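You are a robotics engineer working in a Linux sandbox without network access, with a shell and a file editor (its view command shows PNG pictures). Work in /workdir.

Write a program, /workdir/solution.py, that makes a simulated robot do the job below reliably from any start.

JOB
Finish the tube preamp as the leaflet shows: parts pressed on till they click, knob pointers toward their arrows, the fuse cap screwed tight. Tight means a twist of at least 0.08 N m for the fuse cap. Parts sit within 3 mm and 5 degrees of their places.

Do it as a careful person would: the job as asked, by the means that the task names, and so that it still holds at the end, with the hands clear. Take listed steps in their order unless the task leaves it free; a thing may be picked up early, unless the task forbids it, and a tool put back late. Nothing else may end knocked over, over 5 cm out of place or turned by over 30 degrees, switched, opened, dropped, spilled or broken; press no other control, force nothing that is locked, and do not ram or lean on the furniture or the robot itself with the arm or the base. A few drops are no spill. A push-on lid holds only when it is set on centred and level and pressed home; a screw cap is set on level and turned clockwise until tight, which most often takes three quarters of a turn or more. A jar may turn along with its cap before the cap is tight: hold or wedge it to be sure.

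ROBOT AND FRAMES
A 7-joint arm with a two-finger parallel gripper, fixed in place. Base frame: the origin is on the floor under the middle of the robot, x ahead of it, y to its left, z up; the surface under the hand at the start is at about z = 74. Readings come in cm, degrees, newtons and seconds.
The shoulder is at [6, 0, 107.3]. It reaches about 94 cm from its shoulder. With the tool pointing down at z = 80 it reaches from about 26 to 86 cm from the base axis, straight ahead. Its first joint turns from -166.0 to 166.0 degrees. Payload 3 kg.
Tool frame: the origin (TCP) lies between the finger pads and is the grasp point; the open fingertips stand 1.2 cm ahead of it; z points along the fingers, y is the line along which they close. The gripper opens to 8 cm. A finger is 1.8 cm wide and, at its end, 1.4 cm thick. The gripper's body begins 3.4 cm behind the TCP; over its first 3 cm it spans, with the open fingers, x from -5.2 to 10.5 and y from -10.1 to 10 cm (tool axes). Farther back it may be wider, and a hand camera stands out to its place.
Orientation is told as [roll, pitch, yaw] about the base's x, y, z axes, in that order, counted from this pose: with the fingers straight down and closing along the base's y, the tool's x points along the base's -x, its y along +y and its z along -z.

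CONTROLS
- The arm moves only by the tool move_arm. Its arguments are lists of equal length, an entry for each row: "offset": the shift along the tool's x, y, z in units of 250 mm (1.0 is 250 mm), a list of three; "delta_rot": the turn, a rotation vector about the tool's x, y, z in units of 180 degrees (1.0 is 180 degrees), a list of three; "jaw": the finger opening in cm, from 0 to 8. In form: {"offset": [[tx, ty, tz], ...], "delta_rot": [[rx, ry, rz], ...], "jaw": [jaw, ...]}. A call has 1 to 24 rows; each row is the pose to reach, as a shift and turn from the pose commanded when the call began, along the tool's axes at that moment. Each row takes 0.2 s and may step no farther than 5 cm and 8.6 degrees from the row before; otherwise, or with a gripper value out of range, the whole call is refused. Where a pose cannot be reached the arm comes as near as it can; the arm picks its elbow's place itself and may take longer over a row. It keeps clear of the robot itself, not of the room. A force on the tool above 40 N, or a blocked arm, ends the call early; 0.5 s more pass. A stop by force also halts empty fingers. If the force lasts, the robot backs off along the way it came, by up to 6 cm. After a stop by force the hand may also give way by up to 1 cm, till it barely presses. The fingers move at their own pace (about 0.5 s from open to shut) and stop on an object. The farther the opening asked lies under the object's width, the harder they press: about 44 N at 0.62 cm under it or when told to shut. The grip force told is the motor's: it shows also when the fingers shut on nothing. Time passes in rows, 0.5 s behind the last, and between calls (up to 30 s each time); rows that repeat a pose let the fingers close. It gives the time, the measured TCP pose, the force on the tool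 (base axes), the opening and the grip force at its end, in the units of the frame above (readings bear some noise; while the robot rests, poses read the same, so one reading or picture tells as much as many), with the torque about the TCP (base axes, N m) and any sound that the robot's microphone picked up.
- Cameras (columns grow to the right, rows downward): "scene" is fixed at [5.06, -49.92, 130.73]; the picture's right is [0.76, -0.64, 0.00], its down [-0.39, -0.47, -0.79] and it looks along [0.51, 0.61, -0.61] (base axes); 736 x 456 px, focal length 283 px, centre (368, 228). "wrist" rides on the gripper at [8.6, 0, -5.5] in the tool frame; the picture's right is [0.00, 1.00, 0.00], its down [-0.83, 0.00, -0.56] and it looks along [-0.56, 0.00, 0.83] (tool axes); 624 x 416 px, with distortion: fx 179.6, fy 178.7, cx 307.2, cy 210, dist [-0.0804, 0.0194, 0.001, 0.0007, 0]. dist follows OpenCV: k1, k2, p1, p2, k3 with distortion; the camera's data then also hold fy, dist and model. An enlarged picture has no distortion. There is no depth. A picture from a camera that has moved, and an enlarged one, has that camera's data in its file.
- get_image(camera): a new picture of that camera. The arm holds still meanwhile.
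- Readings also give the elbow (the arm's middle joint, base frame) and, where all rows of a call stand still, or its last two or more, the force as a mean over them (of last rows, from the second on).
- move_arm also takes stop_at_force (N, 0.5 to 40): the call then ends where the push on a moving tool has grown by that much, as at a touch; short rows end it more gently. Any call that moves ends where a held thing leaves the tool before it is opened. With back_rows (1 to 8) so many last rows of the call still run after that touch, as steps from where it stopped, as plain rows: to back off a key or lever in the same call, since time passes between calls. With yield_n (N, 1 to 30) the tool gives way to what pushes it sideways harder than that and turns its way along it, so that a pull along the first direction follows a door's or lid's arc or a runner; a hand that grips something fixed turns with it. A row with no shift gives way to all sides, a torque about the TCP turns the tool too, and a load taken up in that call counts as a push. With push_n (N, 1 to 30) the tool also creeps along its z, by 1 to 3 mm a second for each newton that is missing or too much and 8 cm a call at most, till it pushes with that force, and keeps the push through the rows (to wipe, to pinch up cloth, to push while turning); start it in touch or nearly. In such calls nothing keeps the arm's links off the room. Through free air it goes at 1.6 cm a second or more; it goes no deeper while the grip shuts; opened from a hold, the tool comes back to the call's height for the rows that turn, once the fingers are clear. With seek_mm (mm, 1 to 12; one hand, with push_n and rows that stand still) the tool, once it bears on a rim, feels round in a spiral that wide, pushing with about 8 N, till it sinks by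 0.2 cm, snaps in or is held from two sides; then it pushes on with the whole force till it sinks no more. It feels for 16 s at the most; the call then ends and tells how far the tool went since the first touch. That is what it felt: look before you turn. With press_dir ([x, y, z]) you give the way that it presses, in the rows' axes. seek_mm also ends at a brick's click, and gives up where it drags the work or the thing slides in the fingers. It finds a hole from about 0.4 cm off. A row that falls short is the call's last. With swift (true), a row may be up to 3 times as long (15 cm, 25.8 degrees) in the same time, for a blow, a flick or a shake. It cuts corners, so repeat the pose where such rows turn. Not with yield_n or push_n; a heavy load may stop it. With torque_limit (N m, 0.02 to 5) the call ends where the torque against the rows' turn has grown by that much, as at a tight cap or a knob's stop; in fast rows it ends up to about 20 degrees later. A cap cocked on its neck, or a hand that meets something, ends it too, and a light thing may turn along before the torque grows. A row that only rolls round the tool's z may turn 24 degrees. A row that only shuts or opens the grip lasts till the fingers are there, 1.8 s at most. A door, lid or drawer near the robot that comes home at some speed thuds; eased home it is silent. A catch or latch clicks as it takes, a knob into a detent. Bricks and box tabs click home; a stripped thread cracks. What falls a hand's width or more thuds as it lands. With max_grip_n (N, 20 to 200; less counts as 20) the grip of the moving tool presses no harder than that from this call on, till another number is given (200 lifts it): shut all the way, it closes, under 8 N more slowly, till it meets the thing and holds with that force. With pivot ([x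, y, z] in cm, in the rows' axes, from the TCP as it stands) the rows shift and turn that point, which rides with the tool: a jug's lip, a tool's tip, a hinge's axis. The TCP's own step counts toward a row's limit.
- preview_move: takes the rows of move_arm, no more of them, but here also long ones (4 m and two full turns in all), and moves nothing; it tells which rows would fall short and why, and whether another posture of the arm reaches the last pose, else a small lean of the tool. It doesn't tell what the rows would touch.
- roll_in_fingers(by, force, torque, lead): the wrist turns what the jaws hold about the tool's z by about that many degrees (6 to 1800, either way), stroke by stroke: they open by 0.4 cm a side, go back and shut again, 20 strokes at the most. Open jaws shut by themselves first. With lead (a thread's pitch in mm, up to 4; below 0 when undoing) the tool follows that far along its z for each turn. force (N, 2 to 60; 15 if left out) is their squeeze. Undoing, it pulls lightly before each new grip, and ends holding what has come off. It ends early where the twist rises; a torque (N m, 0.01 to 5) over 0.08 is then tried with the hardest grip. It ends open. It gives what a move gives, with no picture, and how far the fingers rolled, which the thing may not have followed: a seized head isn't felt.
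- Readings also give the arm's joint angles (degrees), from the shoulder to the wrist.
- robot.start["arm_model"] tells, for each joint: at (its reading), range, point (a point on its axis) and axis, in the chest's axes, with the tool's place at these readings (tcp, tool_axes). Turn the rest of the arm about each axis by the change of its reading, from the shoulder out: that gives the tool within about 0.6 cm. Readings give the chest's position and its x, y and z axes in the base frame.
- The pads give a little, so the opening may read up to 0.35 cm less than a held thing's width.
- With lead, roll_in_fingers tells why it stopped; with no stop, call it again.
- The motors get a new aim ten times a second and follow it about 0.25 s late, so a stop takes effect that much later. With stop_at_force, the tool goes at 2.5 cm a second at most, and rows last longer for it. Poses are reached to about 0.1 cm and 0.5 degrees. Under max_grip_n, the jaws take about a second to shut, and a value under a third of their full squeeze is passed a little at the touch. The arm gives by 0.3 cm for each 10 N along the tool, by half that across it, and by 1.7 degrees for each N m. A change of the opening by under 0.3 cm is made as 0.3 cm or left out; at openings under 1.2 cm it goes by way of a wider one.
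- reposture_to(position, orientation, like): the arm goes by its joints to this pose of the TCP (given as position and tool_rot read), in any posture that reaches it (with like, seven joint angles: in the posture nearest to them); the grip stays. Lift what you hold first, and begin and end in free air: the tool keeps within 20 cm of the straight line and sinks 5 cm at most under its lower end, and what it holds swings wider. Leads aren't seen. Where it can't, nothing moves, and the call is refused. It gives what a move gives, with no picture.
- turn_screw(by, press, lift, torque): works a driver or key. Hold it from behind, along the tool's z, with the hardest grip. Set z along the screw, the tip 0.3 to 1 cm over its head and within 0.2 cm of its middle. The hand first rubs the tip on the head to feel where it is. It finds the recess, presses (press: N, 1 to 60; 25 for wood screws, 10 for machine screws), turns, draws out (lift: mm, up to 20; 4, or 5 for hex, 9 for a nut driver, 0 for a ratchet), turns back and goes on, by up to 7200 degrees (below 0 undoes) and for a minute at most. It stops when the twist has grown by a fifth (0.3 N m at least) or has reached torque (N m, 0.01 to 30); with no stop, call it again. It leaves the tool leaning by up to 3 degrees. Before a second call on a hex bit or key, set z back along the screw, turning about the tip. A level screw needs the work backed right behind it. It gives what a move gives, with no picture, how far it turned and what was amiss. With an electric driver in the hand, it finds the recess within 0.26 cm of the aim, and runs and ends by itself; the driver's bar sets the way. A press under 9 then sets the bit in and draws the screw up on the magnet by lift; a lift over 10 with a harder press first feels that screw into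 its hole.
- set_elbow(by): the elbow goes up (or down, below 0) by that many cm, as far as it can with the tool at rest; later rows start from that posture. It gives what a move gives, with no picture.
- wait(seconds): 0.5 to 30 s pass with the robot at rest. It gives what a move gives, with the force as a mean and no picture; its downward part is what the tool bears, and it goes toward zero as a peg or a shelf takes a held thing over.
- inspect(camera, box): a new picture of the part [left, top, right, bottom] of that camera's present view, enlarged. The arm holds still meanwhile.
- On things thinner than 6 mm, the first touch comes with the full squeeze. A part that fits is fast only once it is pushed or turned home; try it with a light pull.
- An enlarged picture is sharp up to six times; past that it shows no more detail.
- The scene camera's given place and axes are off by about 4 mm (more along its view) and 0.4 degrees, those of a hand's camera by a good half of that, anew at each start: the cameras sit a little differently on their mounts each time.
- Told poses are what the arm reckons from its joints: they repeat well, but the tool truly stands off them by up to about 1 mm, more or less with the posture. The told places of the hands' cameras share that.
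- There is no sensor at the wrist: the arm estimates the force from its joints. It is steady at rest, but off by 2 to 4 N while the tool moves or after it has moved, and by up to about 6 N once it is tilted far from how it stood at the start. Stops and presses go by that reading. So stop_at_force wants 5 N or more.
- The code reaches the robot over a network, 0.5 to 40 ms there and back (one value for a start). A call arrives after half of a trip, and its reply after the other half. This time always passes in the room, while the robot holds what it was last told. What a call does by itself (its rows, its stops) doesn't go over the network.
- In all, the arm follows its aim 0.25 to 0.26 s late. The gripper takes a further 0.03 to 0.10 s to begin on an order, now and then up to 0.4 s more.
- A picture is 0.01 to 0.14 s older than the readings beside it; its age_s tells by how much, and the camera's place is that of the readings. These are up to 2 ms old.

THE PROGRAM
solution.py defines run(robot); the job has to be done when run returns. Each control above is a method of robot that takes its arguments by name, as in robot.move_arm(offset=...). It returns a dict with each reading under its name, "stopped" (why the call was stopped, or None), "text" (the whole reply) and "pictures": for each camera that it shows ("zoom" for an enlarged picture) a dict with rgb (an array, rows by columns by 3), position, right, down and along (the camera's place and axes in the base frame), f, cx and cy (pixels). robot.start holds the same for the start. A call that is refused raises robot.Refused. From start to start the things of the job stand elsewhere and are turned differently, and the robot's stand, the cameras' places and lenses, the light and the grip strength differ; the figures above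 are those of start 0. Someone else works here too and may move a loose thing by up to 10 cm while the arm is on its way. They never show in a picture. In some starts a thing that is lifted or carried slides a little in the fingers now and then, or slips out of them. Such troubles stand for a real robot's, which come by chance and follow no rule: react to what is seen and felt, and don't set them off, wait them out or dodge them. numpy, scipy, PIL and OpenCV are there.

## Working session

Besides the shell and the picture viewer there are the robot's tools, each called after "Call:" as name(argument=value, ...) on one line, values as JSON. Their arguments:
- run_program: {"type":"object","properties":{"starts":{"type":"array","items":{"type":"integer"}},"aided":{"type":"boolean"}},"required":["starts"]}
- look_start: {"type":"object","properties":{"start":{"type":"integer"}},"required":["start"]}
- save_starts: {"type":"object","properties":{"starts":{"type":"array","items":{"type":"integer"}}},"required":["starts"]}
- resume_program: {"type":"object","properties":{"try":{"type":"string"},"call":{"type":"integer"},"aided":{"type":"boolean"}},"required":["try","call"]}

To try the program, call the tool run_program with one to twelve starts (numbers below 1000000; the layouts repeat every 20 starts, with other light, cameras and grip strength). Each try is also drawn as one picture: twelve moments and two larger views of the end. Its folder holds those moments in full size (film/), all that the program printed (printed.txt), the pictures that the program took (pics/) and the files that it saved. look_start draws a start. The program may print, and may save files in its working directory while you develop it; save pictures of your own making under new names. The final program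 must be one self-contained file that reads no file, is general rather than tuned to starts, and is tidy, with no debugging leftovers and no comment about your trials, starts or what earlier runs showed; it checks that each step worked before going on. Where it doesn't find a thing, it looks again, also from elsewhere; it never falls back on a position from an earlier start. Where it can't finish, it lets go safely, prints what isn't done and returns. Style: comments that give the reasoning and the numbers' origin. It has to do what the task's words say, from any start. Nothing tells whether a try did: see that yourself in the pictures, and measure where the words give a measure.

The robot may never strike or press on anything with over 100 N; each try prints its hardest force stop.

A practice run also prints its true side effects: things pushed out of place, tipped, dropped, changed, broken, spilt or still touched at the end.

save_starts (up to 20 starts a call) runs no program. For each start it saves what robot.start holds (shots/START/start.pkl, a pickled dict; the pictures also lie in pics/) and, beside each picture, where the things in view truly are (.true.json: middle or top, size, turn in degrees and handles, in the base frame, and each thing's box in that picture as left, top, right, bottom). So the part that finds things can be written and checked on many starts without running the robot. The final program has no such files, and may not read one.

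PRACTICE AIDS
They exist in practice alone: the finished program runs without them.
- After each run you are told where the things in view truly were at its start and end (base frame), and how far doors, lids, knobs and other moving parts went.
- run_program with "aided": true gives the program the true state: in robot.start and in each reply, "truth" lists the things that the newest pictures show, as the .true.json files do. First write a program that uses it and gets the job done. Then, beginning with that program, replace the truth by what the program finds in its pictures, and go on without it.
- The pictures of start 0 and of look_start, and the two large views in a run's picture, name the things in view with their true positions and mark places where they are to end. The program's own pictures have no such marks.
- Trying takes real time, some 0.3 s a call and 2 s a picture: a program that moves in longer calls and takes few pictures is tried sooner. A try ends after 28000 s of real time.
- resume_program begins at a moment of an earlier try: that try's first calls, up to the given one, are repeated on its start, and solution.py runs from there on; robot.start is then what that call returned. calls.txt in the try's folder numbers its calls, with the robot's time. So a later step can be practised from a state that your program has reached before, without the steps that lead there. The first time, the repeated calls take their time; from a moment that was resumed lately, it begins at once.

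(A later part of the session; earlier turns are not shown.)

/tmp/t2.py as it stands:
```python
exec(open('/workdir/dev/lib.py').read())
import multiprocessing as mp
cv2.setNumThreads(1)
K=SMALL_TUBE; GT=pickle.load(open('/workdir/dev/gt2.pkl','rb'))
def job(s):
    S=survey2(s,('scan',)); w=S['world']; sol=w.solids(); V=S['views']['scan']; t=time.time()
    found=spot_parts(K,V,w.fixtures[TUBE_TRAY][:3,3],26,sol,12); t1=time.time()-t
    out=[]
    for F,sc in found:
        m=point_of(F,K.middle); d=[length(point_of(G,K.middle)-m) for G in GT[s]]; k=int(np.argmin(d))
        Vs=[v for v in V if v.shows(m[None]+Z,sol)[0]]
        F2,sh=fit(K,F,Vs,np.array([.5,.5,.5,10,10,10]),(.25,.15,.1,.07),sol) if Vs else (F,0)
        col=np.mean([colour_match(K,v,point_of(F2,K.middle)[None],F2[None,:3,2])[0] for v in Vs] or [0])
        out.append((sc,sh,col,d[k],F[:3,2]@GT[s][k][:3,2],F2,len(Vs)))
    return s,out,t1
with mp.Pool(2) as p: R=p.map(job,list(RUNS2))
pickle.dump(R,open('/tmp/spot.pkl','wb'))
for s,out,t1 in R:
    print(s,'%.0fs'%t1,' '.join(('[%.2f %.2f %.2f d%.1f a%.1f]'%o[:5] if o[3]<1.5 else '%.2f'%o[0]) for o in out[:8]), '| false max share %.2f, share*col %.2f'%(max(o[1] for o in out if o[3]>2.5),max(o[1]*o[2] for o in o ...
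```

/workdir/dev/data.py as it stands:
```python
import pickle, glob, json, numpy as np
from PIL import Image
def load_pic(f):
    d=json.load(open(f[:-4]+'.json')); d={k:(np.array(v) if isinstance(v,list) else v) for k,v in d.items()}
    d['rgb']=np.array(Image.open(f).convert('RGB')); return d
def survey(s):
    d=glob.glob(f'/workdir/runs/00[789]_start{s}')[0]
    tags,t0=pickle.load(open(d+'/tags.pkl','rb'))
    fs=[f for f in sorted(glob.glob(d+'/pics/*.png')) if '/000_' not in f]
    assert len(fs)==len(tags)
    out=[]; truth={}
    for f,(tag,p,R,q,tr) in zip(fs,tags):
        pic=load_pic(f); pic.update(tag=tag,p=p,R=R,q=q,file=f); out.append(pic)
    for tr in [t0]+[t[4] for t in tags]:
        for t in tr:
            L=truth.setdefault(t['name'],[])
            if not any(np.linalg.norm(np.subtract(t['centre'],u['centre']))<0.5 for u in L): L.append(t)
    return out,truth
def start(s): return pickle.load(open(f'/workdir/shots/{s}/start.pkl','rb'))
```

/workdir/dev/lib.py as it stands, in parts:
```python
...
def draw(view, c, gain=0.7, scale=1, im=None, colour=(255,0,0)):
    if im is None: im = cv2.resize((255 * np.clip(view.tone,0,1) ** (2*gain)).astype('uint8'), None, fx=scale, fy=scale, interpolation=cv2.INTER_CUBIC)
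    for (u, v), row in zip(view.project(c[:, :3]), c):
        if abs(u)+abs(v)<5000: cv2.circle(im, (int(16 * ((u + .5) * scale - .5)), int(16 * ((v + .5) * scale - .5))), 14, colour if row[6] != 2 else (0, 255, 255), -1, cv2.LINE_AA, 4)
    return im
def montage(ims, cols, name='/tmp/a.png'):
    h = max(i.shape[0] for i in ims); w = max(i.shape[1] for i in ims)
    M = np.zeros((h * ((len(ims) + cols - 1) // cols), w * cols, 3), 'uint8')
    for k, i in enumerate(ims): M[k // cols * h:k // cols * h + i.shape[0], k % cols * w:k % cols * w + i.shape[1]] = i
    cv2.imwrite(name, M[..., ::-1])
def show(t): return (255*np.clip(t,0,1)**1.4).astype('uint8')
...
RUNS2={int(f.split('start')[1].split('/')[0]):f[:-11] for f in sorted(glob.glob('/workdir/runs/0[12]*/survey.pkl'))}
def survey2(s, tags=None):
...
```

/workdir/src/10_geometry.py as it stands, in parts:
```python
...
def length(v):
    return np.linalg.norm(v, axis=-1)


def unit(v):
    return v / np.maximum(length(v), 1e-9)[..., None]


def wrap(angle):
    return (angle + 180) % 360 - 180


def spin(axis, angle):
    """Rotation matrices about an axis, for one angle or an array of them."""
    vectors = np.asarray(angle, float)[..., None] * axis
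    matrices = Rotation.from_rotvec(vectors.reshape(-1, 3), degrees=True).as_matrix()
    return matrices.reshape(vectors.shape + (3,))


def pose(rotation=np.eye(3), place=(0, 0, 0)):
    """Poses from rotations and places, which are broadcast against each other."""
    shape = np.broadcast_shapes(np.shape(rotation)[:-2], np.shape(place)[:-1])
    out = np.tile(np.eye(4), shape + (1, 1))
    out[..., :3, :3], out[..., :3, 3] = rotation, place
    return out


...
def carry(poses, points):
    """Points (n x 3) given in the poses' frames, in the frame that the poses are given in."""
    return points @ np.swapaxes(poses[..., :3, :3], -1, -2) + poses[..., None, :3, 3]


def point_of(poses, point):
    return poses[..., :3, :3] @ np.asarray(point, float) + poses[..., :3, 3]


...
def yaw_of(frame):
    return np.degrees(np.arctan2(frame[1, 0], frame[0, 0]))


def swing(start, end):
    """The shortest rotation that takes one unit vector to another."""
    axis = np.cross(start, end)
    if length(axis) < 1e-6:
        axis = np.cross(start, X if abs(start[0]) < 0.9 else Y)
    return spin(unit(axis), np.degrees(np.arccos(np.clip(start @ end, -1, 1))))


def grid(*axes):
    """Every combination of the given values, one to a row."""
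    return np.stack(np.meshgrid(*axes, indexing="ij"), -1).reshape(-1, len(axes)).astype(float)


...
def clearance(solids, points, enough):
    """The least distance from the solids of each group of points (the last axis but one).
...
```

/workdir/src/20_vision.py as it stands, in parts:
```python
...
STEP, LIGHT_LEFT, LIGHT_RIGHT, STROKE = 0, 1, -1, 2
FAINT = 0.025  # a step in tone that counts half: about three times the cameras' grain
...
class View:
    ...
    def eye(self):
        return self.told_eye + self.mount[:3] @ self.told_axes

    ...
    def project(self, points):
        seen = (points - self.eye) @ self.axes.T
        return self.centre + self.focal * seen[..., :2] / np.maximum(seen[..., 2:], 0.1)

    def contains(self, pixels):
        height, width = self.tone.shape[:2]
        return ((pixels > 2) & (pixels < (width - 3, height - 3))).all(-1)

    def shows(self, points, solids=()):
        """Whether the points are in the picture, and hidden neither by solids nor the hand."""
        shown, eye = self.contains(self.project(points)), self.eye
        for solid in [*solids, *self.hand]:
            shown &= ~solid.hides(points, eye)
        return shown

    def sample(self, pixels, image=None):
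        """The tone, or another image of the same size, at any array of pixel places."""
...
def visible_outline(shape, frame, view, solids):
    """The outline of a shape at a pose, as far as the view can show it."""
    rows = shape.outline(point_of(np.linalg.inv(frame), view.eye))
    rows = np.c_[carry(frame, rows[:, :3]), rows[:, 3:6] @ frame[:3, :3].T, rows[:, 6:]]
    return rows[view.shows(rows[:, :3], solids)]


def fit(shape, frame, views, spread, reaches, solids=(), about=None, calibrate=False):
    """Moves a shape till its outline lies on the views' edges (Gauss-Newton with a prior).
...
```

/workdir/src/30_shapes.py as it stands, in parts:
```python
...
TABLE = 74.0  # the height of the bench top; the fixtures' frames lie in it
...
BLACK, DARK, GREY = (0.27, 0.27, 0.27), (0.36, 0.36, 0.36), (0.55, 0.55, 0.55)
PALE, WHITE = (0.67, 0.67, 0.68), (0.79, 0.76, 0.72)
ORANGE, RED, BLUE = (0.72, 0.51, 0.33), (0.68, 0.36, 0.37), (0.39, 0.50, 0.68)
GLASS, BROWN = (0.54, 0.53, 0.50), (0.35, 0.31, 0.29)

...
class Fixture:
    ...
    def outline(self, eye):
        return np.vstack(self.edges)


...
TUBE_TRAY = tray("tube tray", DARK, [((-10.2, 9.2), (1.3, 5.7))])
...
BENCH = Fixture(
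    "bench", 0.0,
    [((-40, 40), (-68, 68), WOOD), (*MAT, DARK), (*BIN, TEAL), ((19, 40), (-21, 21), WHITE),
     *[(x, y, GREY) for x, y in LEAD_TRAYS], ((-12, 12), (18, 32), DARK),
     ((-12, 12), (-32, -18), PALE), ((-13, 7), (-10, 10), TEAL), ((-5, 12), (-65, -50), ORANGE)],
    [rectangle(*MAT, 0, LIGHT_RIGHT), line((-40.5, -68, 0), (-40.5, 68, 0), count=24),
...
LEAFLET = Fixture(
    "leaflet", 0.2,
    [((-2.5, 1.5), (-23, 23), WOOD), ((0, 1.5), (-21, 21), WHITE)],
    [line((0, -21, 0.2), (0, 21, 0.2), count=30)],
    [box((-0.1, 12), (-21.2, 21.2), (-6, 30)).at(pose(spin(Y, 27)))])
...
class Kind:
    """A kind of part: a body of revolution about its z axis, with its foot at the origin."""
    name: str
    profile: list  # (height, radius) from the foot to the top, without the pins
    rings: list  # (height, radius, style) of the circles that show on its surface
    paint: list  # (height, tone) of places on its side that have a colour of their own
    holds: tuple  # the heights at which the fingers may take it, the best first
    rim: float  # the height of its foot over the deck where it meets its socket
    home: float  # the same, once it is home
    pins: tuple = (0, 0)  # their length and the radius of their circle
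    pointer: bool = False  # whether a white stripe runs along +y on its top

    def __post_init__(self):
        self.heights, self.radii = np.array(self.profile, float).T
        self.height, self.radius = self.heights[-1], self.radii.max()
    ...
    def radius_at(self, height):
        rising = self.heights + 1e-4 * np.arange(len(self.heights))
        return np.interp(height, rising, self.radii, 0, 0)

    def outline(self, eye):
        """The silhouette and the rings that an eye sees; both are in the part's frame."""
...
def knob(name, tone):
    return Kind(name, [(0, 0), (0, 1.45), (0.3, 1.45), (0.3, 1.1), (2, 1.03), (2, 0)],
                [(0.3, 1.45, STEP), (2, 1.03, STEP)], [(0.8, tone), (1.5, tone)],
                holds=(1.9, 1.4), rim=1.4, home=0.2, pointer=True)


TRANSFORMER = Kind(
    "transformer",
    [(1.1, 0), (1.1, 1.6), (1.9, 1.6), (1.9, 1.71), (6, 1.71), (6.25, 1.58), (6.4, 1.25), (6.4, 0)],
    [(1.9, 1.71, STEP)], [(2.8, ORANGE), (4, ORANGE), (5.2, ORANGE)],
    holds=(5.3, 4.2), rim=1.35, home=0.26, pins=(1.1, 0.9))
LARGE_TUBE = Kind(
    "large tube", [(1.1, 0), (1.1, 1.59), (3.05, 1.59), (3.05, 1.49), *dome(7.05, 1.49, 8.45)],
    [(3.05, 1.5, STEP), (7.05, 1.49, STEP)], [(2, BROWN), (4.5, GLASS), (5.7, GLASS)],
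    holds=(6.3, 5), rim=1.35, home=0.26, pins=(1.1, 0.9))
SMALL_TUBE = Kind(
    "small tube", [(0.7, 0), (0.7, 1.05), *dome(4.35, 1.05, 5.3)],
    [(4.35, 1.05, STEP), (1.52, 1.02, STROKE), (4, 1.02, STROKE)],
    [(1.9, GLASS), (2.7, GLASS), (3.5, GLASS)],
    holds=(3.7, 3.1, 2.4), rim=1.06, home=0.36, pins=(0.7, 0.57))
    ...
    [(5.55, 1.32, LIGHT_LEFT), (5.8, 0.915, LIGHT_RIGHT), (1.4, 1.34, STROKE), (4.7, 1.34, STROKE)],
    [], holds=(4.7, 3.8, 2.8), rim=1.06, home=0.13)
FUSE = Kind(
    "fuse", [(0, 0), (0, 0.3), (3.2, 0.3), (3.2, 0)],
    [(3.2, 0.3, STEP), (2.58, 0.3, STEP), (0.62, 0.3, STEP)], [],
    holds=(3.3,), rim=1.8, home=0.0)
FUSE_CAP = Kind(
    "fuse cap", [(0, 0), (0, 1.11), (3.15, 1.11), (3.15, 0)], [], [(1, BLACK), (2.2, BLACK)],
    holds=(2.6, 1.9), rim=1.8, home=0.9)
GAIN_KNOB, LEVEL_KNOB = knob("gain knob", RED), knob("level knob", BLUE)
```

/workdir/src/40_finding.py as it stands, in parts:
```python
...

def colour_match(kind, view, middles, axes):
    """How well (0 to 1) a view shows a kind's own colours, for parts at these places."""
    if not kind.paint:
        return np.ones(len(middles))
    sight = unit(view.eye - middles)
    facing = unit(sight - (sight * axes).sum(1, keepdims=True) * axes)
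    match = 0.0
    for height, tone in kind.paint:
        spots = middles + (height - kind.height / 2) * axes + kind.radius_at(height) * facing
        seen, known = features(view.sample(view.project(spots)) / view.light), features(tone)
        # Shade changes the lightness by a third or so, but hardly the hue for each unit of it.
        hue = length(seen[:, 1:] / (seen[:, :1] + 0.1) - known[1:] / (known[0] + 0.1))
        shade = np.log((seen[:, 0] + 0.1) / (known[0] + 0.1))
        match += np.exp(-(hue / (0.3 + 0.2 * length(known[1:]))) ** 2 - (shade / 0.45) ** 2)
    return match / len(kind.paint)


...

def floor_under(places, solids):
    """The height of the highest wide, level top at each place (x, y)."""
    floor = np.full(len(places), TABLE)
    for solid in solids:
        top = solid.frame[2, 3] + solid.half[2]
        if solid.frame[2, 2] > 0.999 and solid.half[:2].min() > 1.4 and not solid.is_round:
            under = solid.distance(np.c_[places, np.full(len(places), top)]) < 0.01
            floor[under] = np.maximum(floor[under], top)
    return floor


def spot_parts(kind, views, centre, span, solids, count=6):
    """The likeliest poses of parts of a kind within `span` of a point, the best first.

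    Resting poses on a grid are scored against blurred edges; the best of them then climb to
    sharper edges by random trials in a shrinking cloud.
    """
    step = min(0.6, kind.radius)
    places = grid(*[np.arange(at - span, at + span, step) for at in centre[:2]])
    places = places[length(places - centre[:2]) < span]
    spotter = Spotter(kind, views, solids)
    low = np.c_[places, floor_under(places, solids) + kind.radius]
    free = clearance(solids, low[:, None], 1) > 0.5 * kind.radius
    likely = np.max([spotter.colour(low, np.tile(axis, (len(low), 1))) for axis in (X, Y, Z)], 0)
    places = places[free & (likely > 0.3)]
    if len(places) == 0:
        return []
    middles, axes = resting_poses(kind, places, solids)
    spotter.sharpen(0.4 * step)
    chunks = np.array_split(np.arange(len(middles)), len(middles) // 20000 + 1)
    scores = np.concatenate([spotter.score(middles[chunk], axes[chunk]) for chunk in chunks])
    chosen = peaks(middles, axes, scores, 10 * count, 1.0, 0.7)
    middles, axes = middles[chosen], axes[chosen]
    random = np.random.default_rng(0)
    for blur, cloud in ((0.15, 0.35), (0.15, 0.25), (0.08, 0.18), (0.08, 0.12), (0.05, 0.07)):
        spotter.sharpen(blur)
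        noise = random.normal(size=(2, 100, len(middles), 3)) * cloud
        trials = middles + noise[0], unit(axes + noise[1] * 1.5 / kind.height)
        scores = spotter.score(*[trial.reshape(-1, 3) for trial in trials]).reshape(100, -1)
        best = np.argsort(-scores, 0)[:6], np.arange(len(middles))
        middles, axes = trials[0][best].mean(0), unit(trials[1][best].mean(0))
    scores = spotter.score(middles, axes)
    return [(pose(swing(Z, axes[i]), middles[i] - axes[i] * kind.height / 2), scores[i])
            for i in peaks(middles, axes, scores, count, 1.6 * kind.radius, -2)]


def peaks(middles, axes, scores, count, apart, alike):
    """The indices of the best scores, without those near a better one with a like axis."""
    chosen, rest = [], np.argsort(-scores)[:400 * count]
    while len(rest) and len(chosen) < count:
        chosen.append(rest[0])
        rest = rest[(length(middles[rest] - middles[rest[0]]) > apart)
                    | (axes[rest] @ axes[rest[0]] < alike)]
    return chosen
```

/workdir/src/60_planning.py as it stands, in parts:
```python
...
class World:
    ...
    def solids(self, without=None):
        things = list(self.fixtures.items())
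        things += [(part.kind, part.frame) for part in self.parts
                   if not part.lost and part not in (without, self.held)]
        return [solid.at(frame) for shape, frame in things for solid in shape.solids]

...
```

```bash
cd /workdir; cat > /tmp/t3.py <<'E'
exec(open('/workdir/dev/lib.py').read())
K=SMALL_TUBE; GT=pickle.load(open('/workdir/dev/gt2.pkl','rb'))
def feat(t): 
    l=t.mean(-1); return np.stack([l,(t[...,0]-t[...,2])/l,(t[...,1]-(t[...,0]+t[...,2])/2)/l],-1)
rows={}
for s in RUNS2:
    S=survey2(s,('scan',)); w=S['world']; sol=w.solids(); V=S['views']['scan']; B=w.fixtures[BENCH]; T=w.fixtures[TUBE_TRAY]
    for v in V:
        for F in GT[s]:
            mid=point_of(F,K.middle); ax=F[:3,2]; sight=unit(v.eye-mid); ac=unit(np.cross(ax,sight)); fc=np.cross(ac,ax)
            g=grid(np.arange(-.7,.71,.2),np.arange(1.6,3.9,.2)); P=F[:3,3]+g[:,1:]*ax+g[:,:1]*ac+np.sqrt(1.1-g[:,:1]**2)*fc
            if v.shows(P,sol).all() and abs(sight@ax)<.85: rows.setdefault('tube',[]).append(feat(v.sample(v.project(P))/v.light))
        for name,P in dict(mat=carry(B,grid(np.arange(-34,0),np.arange(-13,29),[.2])),wood=carry(B,grid(np.arange(4,14),np.arange(0,43),[.2])),lead=carry(B,grid(np.arange(17,30),np.arange(26,40),[.5])),tray=carry(T,grid(np.arange(-11,11),np.arange(-6,1),[.7])),leaflet=carry(w.fixtures[LEAFLET]@pose(spin(Y,27)),grid([-.3],np.arange(0,20),np.arange(1,10)))).items():
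            P=P[v.shows(P,sol if name!='lead' else [])]
            if len(P): rows.setdefault(name,[]).append(feat(v.sample(v.project(P))/v.light))
for k,r in rows.items():
    print(k); print(np.round(np.percentile(np.vstack(r),[1,5,25,50,75,95,99],axis=0).T,3).tolist())
print(np.round(np.percentile([np.median(r,0) for r in rows['tube']],[0,1,5,25,50,75,95,99,100],axis=0).T,3).tolist())
E
python3 /tmp/t3.py
```

```text
tube
[[0.421, 0.457, 0.499, 0.521, 0.545, 0.587, 0.656], [0.062, 0.075, 0.095, 0.107, 0.121, 0.151, 0.177], [0.011, 0.014, 0.017, 0.02, 0.023, 0.028, 0.033]]
mat
[[0.222, 0.284, 0.362, 0.386, 0.409, 0.445, 0.487], [0.005, 0.017, 0.042, 0.061, 0.092, 0.13, 0.164], [-0.005, -0.0, 0.005, 0.009, 0.014, 0.023, 0.036]]
wood
[[0.38, 0.462, 0.57, 0.625, 0.656, 0.695, 0.718], [0.129, 0.224, 0.262, 0.282, 0.301, 0.333, 0.354], [0.018, 0.024, 0.029, 0.032, 0.034, 0.039, 0.042]]
tray
[[0.229, 0.278, 0.33, 0.364, 0.39, 0.427, 0.537], [0.017, 0.035, 0.058, 0.074, 0.103, 0.144, 0.176], [-0.005, 0.001, 0.007, 0.011, 0.015, 0.024, 0.033]]
lead
[[0.391, 0.442, 0.521, 0.563, 0.59, 0.62, 0.637], [0.053, 0.062, 0.075, 0.087, 0.143, 0.734, 0.812], [-0.3, -0.188, 0.004, 0.009, 0.014, 0.179, 0.247]]
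leaflet
[[0.368, 0.393, 0.467, 0.718, 0.754, 0.795, 0.811], [-0.06, -0.022, 0.091, 0.125, 0.142, 0.163, 0.435], [-0.056, 0.01, 0.014, 0.017, 0.027, 0.111, 0.121]]
[[0.421, 0.437, 0.485, 0.506, 0.521, 0.539, 0.558, 0.569, 0.579], [0.078, 0.081, 0.086, 0.098, 0.105, 0.115, 0.128, 0.143, 0.179], [0.016, 0.016, 0.016, 0.018, 0.02, 0.022, 0.025, 0.027, 0.028]]
```

```bash
cd /workdir; cat > /tmp/t4.py <<'E'
exec(open('/workdir/dev/lib.py').read())
K=SMALL_TUBE
def feat(t): 
    l=t.mean(-1); return np.stack([np.log(l+.05),(t[...,0]-t[...,2])/l,(t[...,1]-(t[...,0]+t[...,2])/2)/l],-1)
ims=[]
for s in (29,26,33,1):
    S=survey2(s,('scan',)); V=S['views']['scan']
    for v in V[:12:2]:
        t=cv2.GaussianBlur(v.tone,(0,0),1)/v.light
        m=np.exp(-(((feat(t)-feat(np.array([.545,.528,.489])))/(.2,.05,.013))**2).sum(-1))
        im=show(t); im=np.where(m[...,None]>.4,(im*.3+np.array([255,0,255])*m[...,None]*.7).astype('uint8'),im)
        ims.append(cv2.resize(im,None,fx=.45,fy=.45,interpolation=cv2.INTER_AREA))
montage(ims,6)
E
python3 /tmp/t4.py
```

```text
(no output)
```

View /tmp/a.png

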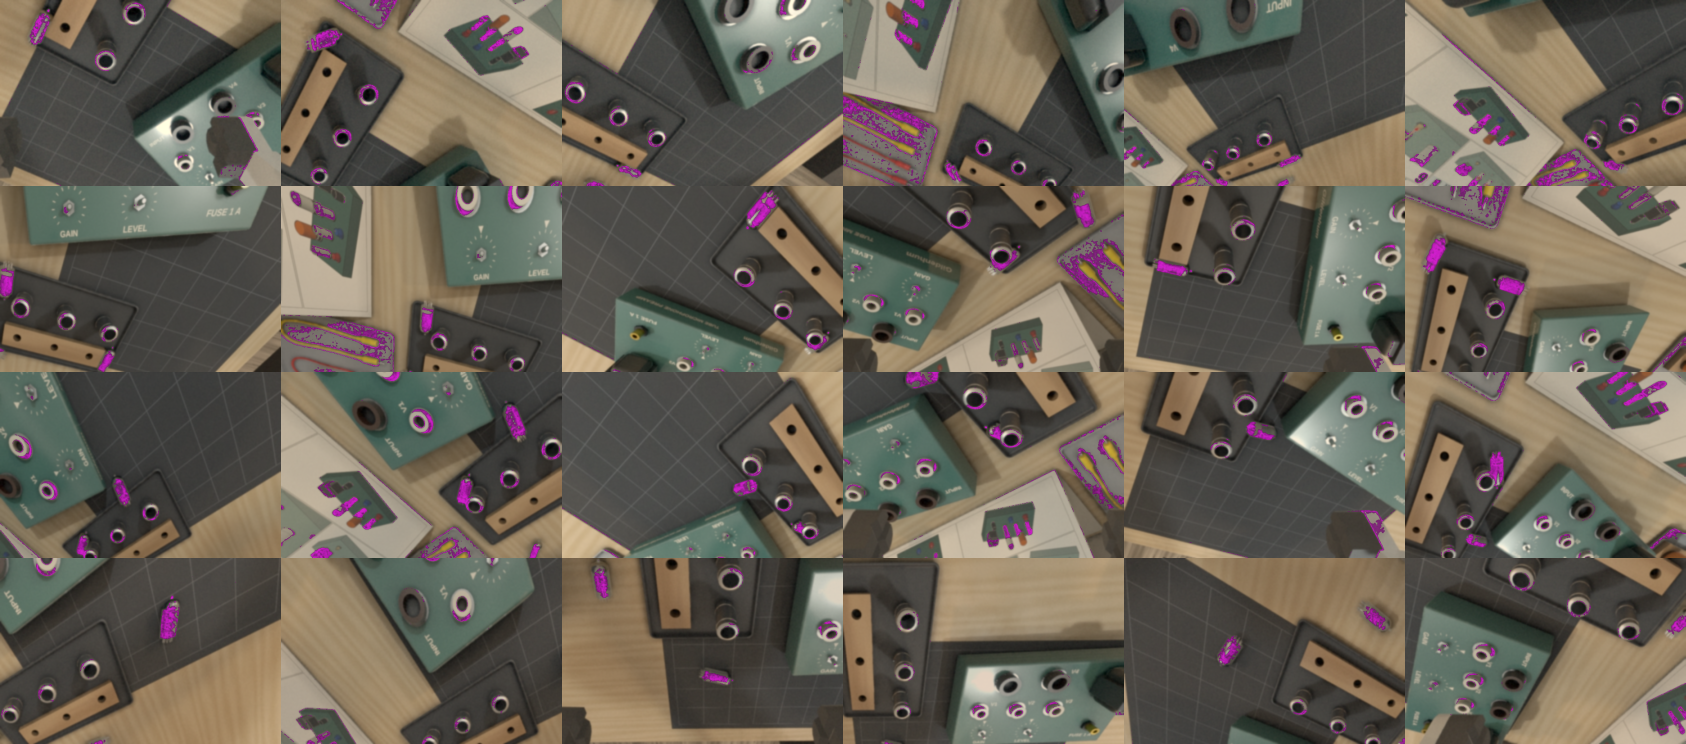

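```bash
cd /workdir; cat > /tmp/t5.py <<'E'
exec(open('/workdir/dev/lib.py').read())
def feat(t): 
    l=t.mean(-1); return np.stack([l,(t[...,0]-t[...,2])/l,(t[...,1]-(t[...,0]+t[...,2])/2)/l],-1)
rows={}; ims=[]; errs={}
for s in RUNS2:
    S=survey2(s,('fittings',)); w=S['world']; sol=w.solids(); V=S['views']['fittings']
    for name,K,h in (('plug-in transformer',TRANSFORMER,(2.6,5.8)),('large tube',LARGE_TUBE,(3.8,6.4)),('gain knob',GAIN_KNOB,(.6,1.8)),('level knob',LEVEL_KNOB,(.6,1.8)),('fuse cap',FUSE_CAP,(.5,2.8)),('fuse',FUSE,(1.8,2.5))):
        t=[t for t in S['truth'] if t['name']==name]
        if not t: continue
        t=t[0]; F=pose(spin(Z,t['yaw']),(*t['centre'][:2],t['foot_top_z'][0]))
        F2,sh=fit(K,F,V,np.array([.5,.5,.5,1e-3,1e-3,20]),(.25,.15,.1,.07),sol); errs.setdefault(name,[]).append(np.r_[F2[:3,3]-F[:3,3],sh,wrap(yaw_of(F2)-yaw_of(F))])
        for v in V:
            mid=point_of(F,K.middle); ax=Z; sight=unit(v.eye-mid); ac=unit(np.cross(ax,sight)); fc=np.cross(ac,ax)
            P=np.vstack([F[:3,3]+np.linspace(*h,4)[:,None]*ax+.55*K.radius_at(h[1])*d for d in (ac,-ac,fc)])
            rows.setdefault(name,[]).append(v.sample(v.project(P))/v.light)
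            if s in (1,25,32):
                im=draw(v,visible_outline(K,F2,v,sol),scale=3); u=(v.project(mid)*3).astype(int); im=np.pad(im,((150,150),(150,150),(0,0)))[u[1]+10:u[1]+290,u[0]+20:u[0]+280]; ims.append(im)
for k,r in rows.items():
    r=np.vstack(r); print(k,np.round(np.median(r,0),3)); print(np.round(np.percentile(feat(r),[5,25,50,75,95],axis=0).T,3).tolist()); print('  err',np.mean(errs[k],0),np.std(errs[k],0))
montage(ims[:30],6)
E
python3 /tmp/t5.py
```

```text
plug-in transformer [0.74 0.51 0.32]
[[0.457, 0.494, 0.523, 0.558, 0.601], [0.683, 0.739, 0.785, 0.848, 0.926], [-0.048, -0.04, -0.031, -0.024, -0.01]]
  err [-0.02  0.01 -0.02  0.68  0.  ] [0.05 0.07 0.04 0.04 0.  ]
large tube [0.55 0.53 0.48]
[[0.428, 0.48, 0.521, 0.559, 0.738], [0.069, 0.102, 0.128, 0.161, 0.246], [0.002, 0.009, 0.014, 0.02, 0.028]]
  err [ 0.01  0.02 -0.03  0.51  0.  ] [0.03 0.07 0.08 0.06 0.  ]
gain knob [0.74 0.42 0.38]
[[0.442, 0.483, 0.511, 0.545, 0.693], [0.284, 0.617, 0.685, 0.755, 0.805], [-0.316, -0.299, -0.274, -0.247, -0.073]]
  err [-0.03  0.02 -0.07  0.75  0.85] [0.05 0.07 0.04 0.04 1.1 ]
level knob [0.45 0.54 0.68]
[[0.407, 0.534, 0.557, 0.585, 0.693], [-0.493, -0.464, -0.398, -0.331, -0.076], [-0.057, -0.052, -0.049, -0.045, -0.021]]
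  err [-0.03  0.01 -0.06  0.74  0.98] [0.05 0.07 0.05 0.04 0.85]
fuse cap [0.42 0.41 0.39]
[[0.347, 0.373, 0.404, 0.463, 0.533], [0.037, 0.06, 0.072, 0.084, 0.104], [0.001, 0.007, 0.01, 0.014, 0.02]]
  err [-0.03  0.01 -0.07  0.7   0.  ] [0.04 0.07 0.05 0.06 0.  ]
fuse [0.62 0.56 0.49]
[[0.473, 0.518, 0.555, 0.594, 0.662], [0.109, 0.199, 0.239, 0.265, 0.297], [0.003, 0.007, 0.01, 0.014, 0.018]]
  err [-0.05 -0.01 -0.07  0.61  0.  ] [0.03 0.07 0.04 0.05 0.  ]
```

View /tmp/a.png

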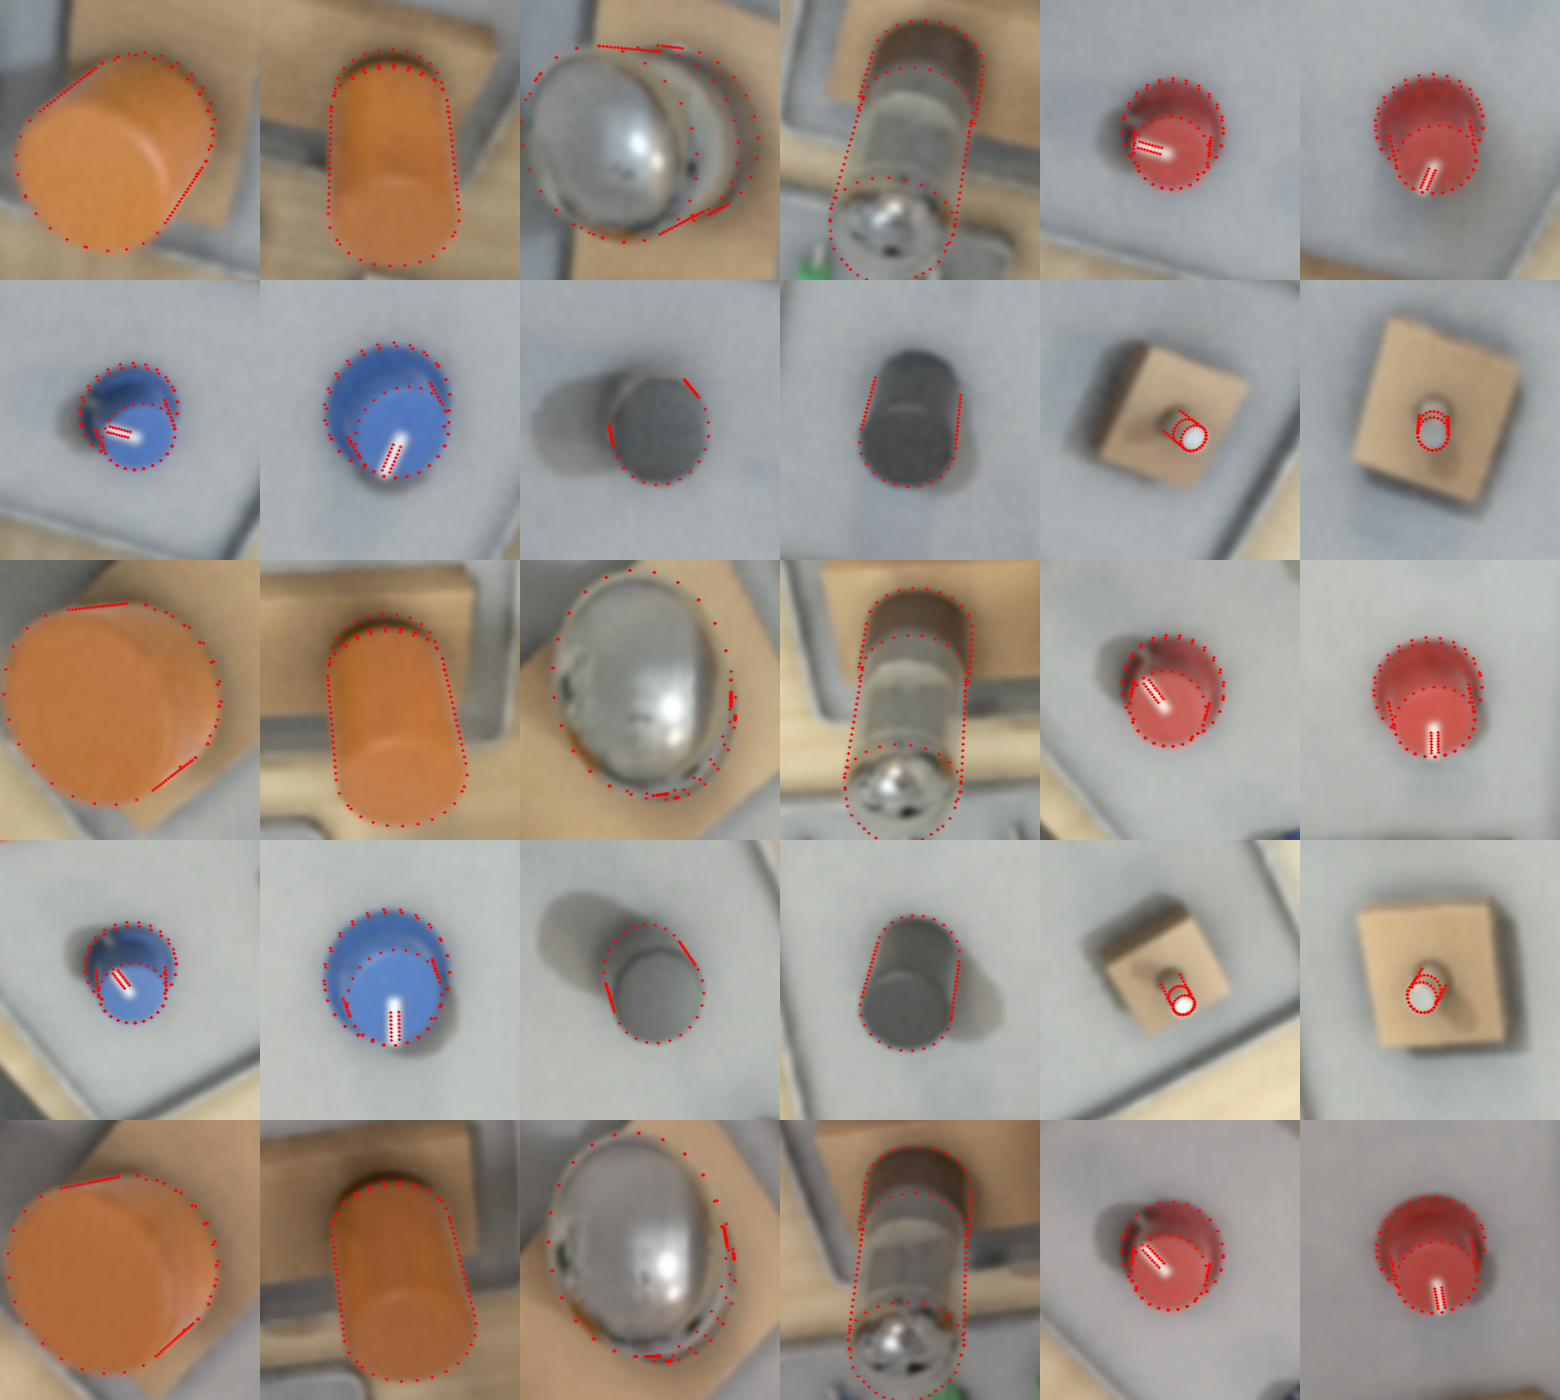

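```bash
cd /workdir; python3 - <<'E'
p='src/30_shapes.py'; s=open(p).read()
s=s.replace('''ORANGE, RED, BLUE = (0.72, 0.51, 0.33), (0.68, 0.36, 0.37), (0.39, 0.50, 0.68)
GLASS, BROWN = (0.54, 0.53, 0.50), (0.35, 0.31, 0.29)''','''ORANGE, RED, BLUE = (0.74, 0.51, 0.32), (0.74, 0.42, 0.38), (0.45, 0.54, 0.68)
GLASS, BROWN, CHARCOAL = (0.546, 0.528, 0.488), (0.35, 0.31, 0.29), (0.42, 0.41, 0.39)''')
s=s.replace("    paint: list  # (height, tone) of places on its side that have a colour of their own\n","    paint: tuple  # its own tone and the heights between which it has it; None for a shiny part\n")
s=s.replace("[(0.8, tone), (1.5, tone)],","(tone, 0.6, 1.8),")
s=s.replace("[(2.8, ORANGE), (4, ORANGE), (5.2, ORANGE)],","(ORANGE, 2.6, 5.8),")
s=s.replace("[(2, BROWN), (4.5, GLASS), (5.7, GLASS)],","(GLASS, 3.8, 6.4),")
s=s.replace("[(4.35, 1.05, STEP), (1.52, 1.02, STROKE), (4, 1.02, STROKE)],\n    [(1.9, GLASS), (2.7, GLASS), (3.5, GLASS)],","[(4.35, 1.05, STEP), (1.52, 1.02, STROKE), (4, 1.02, STROKE)], (GLASS, 1.2, 4),")
s=s.replace("    [], holds=(4.7, 3.8, 2.8)","    None, holds=(4.7, 3.8, 2.8)")
s=s.replace("(0.62, 0.3, STEP)], [],","(0.62, 0.3, STEP)], None,")
s=s.replace("[], [(1, BLACK), (2.2, BLACK)],","[], (CHARCOAL, 0.5, 2.8),")
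open(p,'w').write(s)
p='src/40_finding.py'; s=open(p).read()
a=s.index("def colour_match"); 
s=s[:a]+'''def tint_map(view, tone):
    """How nearly (0 to 1) each pixel of a view has a tone.

    Shade changes the lightness by a fifth or so, and the hues for each unit of it hardly at
    all: by what the grain leaves, and by a third of their own strength.
    """
    def shade_and_hues(tone):
        red, green, blue = np.moveaxis(np.asarray(tone, np.float32), -1, 0)
        lightness = (red + green + blue) / 3 + 1e-3
        return np.stack([np.log(lightness + 0.05), (red - blue) / lightness,
                         (green - (red + blue) / 2) / lightness], -1)

    known = shade_and_hues(tone)
    strength = max(length(known[1:]) - 0.1, 0)
    leeway = np.array([0.2, 0.05, 0.014]) + strength * np.array([0.25, 0.35, 0.15])
    seen = shade_and_hues(cv2.GaussianBlur(view.tone, (0, 0), 1) / view.light)
    return np.float32(np.exp(-(((seen - known) / leeway) ** 2).sum(-1, keepdims=True)))


class Spotter:
    """Scores many guesses of a part's place and axis at once, against several views."""

    def __init__(self, kind, views, solids):
        self.kind, self.views, self.solids = kind, views, solids
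        tone, low, high = kind.paint or (None, 0, kind.height)
        self.tints = [tint_map(view, tone) if tone else np.ones_like(view.tone[..., :1])
                      for view in views]
        body = grid([0], 0.55 * kind.radius_at(high) * np.arange(-1, 2), np.linspace(low, high, 4))
        # For every 10 degrees between the axis and the line of sight: 32 points of the outline
        # and 12 of the body, flattened to complex numbers (along the axis as it appears, across).
        places, tangents = [], []
        for turn in spin(Y, np.arange(0.01, 181, 10)):
            rows = kind.outline(kind.middle + 30 * turn @ Z)
            share = np.cumsum(rows[:, 7])
            rows = rows[np.searchsorted(share, (np.arange(32) + 0.5) / 32 * share[-1])]
            flat = -turn @ X + 1j * Y
            places.append((np.vstack([rows[:, :3], body]) - kind.middle) @ flat)
            tangents.append(rows[:, 3:6] @ flat)
        self.places, self.tangents = np.complex64(places), np.complex64(tangents)
        self.edges = []
        for view in views:
            # An edge is told by its doubled angle, so that its two senses count alike.
            dx, dy = (cv2.Sobel(view.tone, cv2.CV_32F, *way) / 4 for way in ((1, 0), (0, 1)))
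            doubled = -((dx + 1j * dy) ** 2).mean(2)
            doubled /= np.abs(doubled) + FAINT ** 2
            self.edges.append(np.float32(np.dstack([doubled.real, doubled.imag])))
        self.blurred = self.edges

    def smeared(self, images, blur):
        """An image for each view, smeared over `blur` cm of the bench."""
        scales = [view.focal * abs(view.axes[2, 2] / (view.eye[2] - TABLE)) for view in self.views]
        return [np.atleast_3d(cv2.GaussianBlur(image, (0, 0), max(blur * scale, 0.5)))
                for image, scale in zip(images, scales)]

    def tinted(self, middles):
        """How much of the part's tone the views show about these points."""
        total, count = 0.0, 0.5
        for view, tint in zip(self.views, self.smeared(self.tints, 0.5 * self.kind.radius)):
            shown = view.shows(middles + self.kind.radius * unit(view.eye - middles), self.solids)
            total, count = total + shown * view.sample(view.project(middles), tint)[:, 0], count + shown
        return total / count

    def score(self, middles, axes):
        total, count = np.zeros(len(middles)), np.zeros(len(middles))
        for view, edges, tint in zip(self.views, self.blurred, self.tints):
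            sight = unit(view.eye - middles)
            shown = view.contains(view.project(middles))
            shown[shown] = view.shows((middles + self.kind.radius * sight)[shown], self.solids)
            middle, axis, sight = middles[shown], axes[shown], sight[shown]
            across = unit(np.cross(axis, sight))
            centre, along, side = (np.complex64(view.project(middle + way) @ (1, 1j))[:, None]
                                   for way in (0, np.cross(sight, across), across))
            along, side = along - centre, side - centre
            entry = np.rint(np.degrees(np.arccos(np.clip((axis * sight).sum(1), -1, 1))) / 10)
            place, tangent = self.places[entry.astype(int)], self.tangents[entry.astype(int)]
            pixels = centre + place.real * along + place.imag * side
            pixels = np.stack([pixels.real, pixels.imag], -1)
            doubled = (tangent.real * along + tangent.imag * side) ** 2
            found = view.sample(pixels[:, :32], edges)
            agreement = found[..., 0] * doubled.real + found[..., 1] * doubled.imag
            agreement = (agreement / (np.abs(doubled) + 1e-6)).mean(1)
            total[shown] += agreement * (0.15 + view.sample(pixels[:, 32:], tint).mean((1, 2)))
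            count[shown] += 1
        return total / (count + 0.5)  # what more views agree on counts more


def resting_poses(kind, places, solids):
    """Middles and axes of a part that stands, lies or leans at each of the places (x, y)."""
    def rise(tilt):
        return ((kind.middle - kind.skin) @ spin(Y, tilt)[2]).max()

    rests = [(Z, rise(0)), (Z, rise(0) - kind.pins[0]), (-Z, rise(180))]  # the second: in a rack
    for yaw in range(0, 360, 20):
        rests += [(spin(Z, yaw) @ spin(Y, tilt) @ Z, rise(tilt)) for tilt in (68, 90, 112)]
        rests.append((spin(Z, yaw) @ X, rise(90) + 0.6))  # across a rim
    floor = floor_under(places, solids)
    middles = np.vstack([np.c_[places, floor + height] for _, height in rests])
    return middles, np.repeat([axis for axis, _ in rests], len(places), 0)


'''+s[s.index("def floor_under"):s.index("def spot_parts")]+'''def spot_parts(kind, views, centre, span, solids, count=6):
    """The likeliest poses of parts of a kind within `span` of a point, the best first.

    Resting poses on a grid are scored against blurred edges; the best of them then climb to
    sharper edges by random trials in a shrinking cloud.
    """
    step = min(0.5, kind.radius)
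    places = grid(*[np.arange(at - span, at + span, step) for at in centre[:2]])
    places = places[length(places - centre[:2]) < span]
    spotter = Spotter(kind, views, solids)
    floor = floor_under(places, solids)
    lying, standing = (np.c_[places, floor + up] for up in (kind.radius + 0.3, kind.height / 2))
    free = clearance(solids, lying[:, None], 1) > 0.3 * kind.radius
    places = places[free & (np.maximum(spotter.tinted(lying), spotter.tinted(standing)) > 0.15)]
    if len(places) == 0:
        return []
    middles, axes = resting_poses(kind, places, solids)
    spotter.blurred = spotter.smeared(spotter.edges, 0.4 * step)
    chunks = np.array_split(np.arange(len(middles)), len(middles) // 20000 + 1)
    scores = np.concatenate([spotter.score(middles[chunk], axes[chunk]) for chunk in chunks])
    chosen = peaks(middles, axes, scores, 8 * count, 1.0, 0.7)
    middles, axes = middles[chosen], axes[chosen]
    random = np.random.default_rng(0)
    for blur, cloud in ((0.15, 0.35), (0.15, 0.25), (0.08, 0.18), (0.08, 0.12), (0.05, 0.07)):
        spotter.blurred = spotter.smeared(spotter.edges, blur)
        noise = random.normal(size=(2, 100, len(middles), 3)) * cloud
        trials = middles + noise[0], unit(axes + noise[1] * 1.5 / kind.height)
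        scores = spotter.score(*[trial.reshape(-1, 3) for trial in trials]).reshape(100, -1)
        best = np.argsort(-scores, 0)[:6], np.arange(len(middles))
        middles, axes = trials[0][best].mean(0), unit(trials[1][best].mean(0))
    scores = spotter.score(middles, axes)
    return [(pose(swing(Z, axes[i]), middles[i] - axes[i] * kind.height / 2), scores[i])
            for i in peaks(middles, axes, scores, count, 1.6 * kind.radius, -2)]


'''+s[s.index("def peaks"):]
open(p,'w').write(s)
E
sed -i 's/col=np.mean.*/col=0/; s/\[%.2f %.2f %.2f d%.1f a%.1f\].%o\[:5\]/[%.2f %.2f d%.1f a%.1f]'"'"'%(o[0],o[1],o[3],o[4])/' /tmp/t2.py; sed -i 's/, share\*col %.2f.%(max(o\[1\] for o in out if o\[3\]>2.5),max.*/'"'"'%max([o[1] for o in out if o[3]>2.5]+[0]))/' /tmp/t2.py; OMP_NUM_THREADS=1 python3 /tmp/t2.py
```

```text
1 4s [0.33 0.62 d0.1 a1.0] [0.21 0.46 d0.1 a1.0] 0.18 [0.17 0.34 d0.4 a0.9] 0.16 0.15 0.15 0.14 | false max share 0.39
25 5s [0.39 0.64 d0.1 a1.0] [0.38 0.54 d0.2 a0.9] [0.28 0.33 d1.3 a-0.8] 0.23 0.22 0.21 0.18 0.18 | false max share 0.35
27 5s [0.26 0.49 d0.1 a1.0] [0.26 0.51 d0.4 a1.0] 0.23 [0.23 0.53 d0.5 a1.0] 0.20 0.17 0.17 0.16 | false max share 0.34
28 4s [0.29 0.45 d0.5 a0.9] [0.26 0.52 d0.1 a1.0] [0.26 0.27 d1.0 a0.8] 0.17 0.17 0.17 0.13 0.13 | false max share 0.31
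20 5s [0.34 0.71 d0.0 a1.0] [0.29 0.34 d0.3 a0.8] [0.25 0.53 d0.2 a1.0] 0.24 0.24 0.23 0.22 0.22 | false max share 0.31
22 5s [0.34 0.50 d0.4 a-1.0] [0.33 0.73 d0.2 a1.0] [0.26 0.38 d0.3 a0.9] 0.17 0.16 0.15 0.14 0.14 | false max share 0.40
23 6s [0.39 0.63 d0.3 a1.0] 0.30 [0.23 0.33 d0.7 a-0.8] [0.22 0.35 d1.2 a-1.0] 0.21 0.20 0.18 0.17 | false max share 0.30
24 5s [0.39 0.45 d0.5 a0.9] [0.29 0.54 d0.0 a1.0] [0.25 0.38 d0.3 a-0.9] 0.24 0.18 0.17 0.16 0.16 | false max share 0.35
26 5s [0.35 0.42 d0.4 a0.9] [0.31 0.43 d0.3 a-1.0] [0.23 0.41 d0.2 a0.9] 0.19 0.18 0.16 0.15 0.15 | false max share 0.33
29 6s 0.28 0.27 [0.23 0.51 d0.1 a1.0] 0.21 [0.18 0.30 d1.2 a0.8] 0.17 0.17 0.16 | false max share 0.37
30 6s [0.42 0.65 d0.1 a1.0] [0.36 0.55 d0.4 a-1.0] [0.31 0.63 d0.1 a1.0] 0.30 0.26 0.23 0.20 0.19 | false max share 0.34
31 6s [0.45 0.73 d0.1 a1.0] [0.35 0.54 d0.1 a1.0] [0.30 0.55 d0.4 a1.0] 0.17 0.15 0.14 0.14 0.12 | false max share 0.27
32 5s [0.46 0.68 d0.1 a1.0] [0.44 0.69 d0.1 a1.0] [0.26 0.54 d0.1 a1.0] 0.24 0.16 0.16 0.16 0.15 | false max share 0.33
33 5s [0.40 0.66 d0.3 a1.0] [0.30 0.46 d1.1 a-0.8] [0.29 0.41 d1.3 a-0.1] [0.26 0.36 d0.1 a1.0] 0.22 0.18 0.17 0.16 | false max share 0.37
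35 5s [0.38 0.49 d0.3 a0.9] [0.36 0.67 d0.2 a1.0] [0.32 0.64 d0.1 a1.0] 0.27 0.20 0.19 0.16 0.14 | false max share 0.29
36 6s [0.35 0.68 d0.2 a1.0] 0.35 [0.29 0.46 d0.3 a-0.9] [0.28 0.36 d0.2 a0.9] 0.21 0.20 0.19 0.17 | false max share 0.34
37 5s [0.41 0.58 d0.3 a-1.0] [0.34 0.60 d0.1 a1.0] [0.26 0.39 d0.7 a0.8] 0.20 0.18 0.18 0.17 0.17 | false max share 0.39
38 6s [0.40 0.51 d0.2 a-1.0] [0.37 0.41 d0.5 a0.9] 0.30 [0.22 0.30 d1.0 a0.9] 0.21 0.18 0.17 0.16 | false max share 0.25
```

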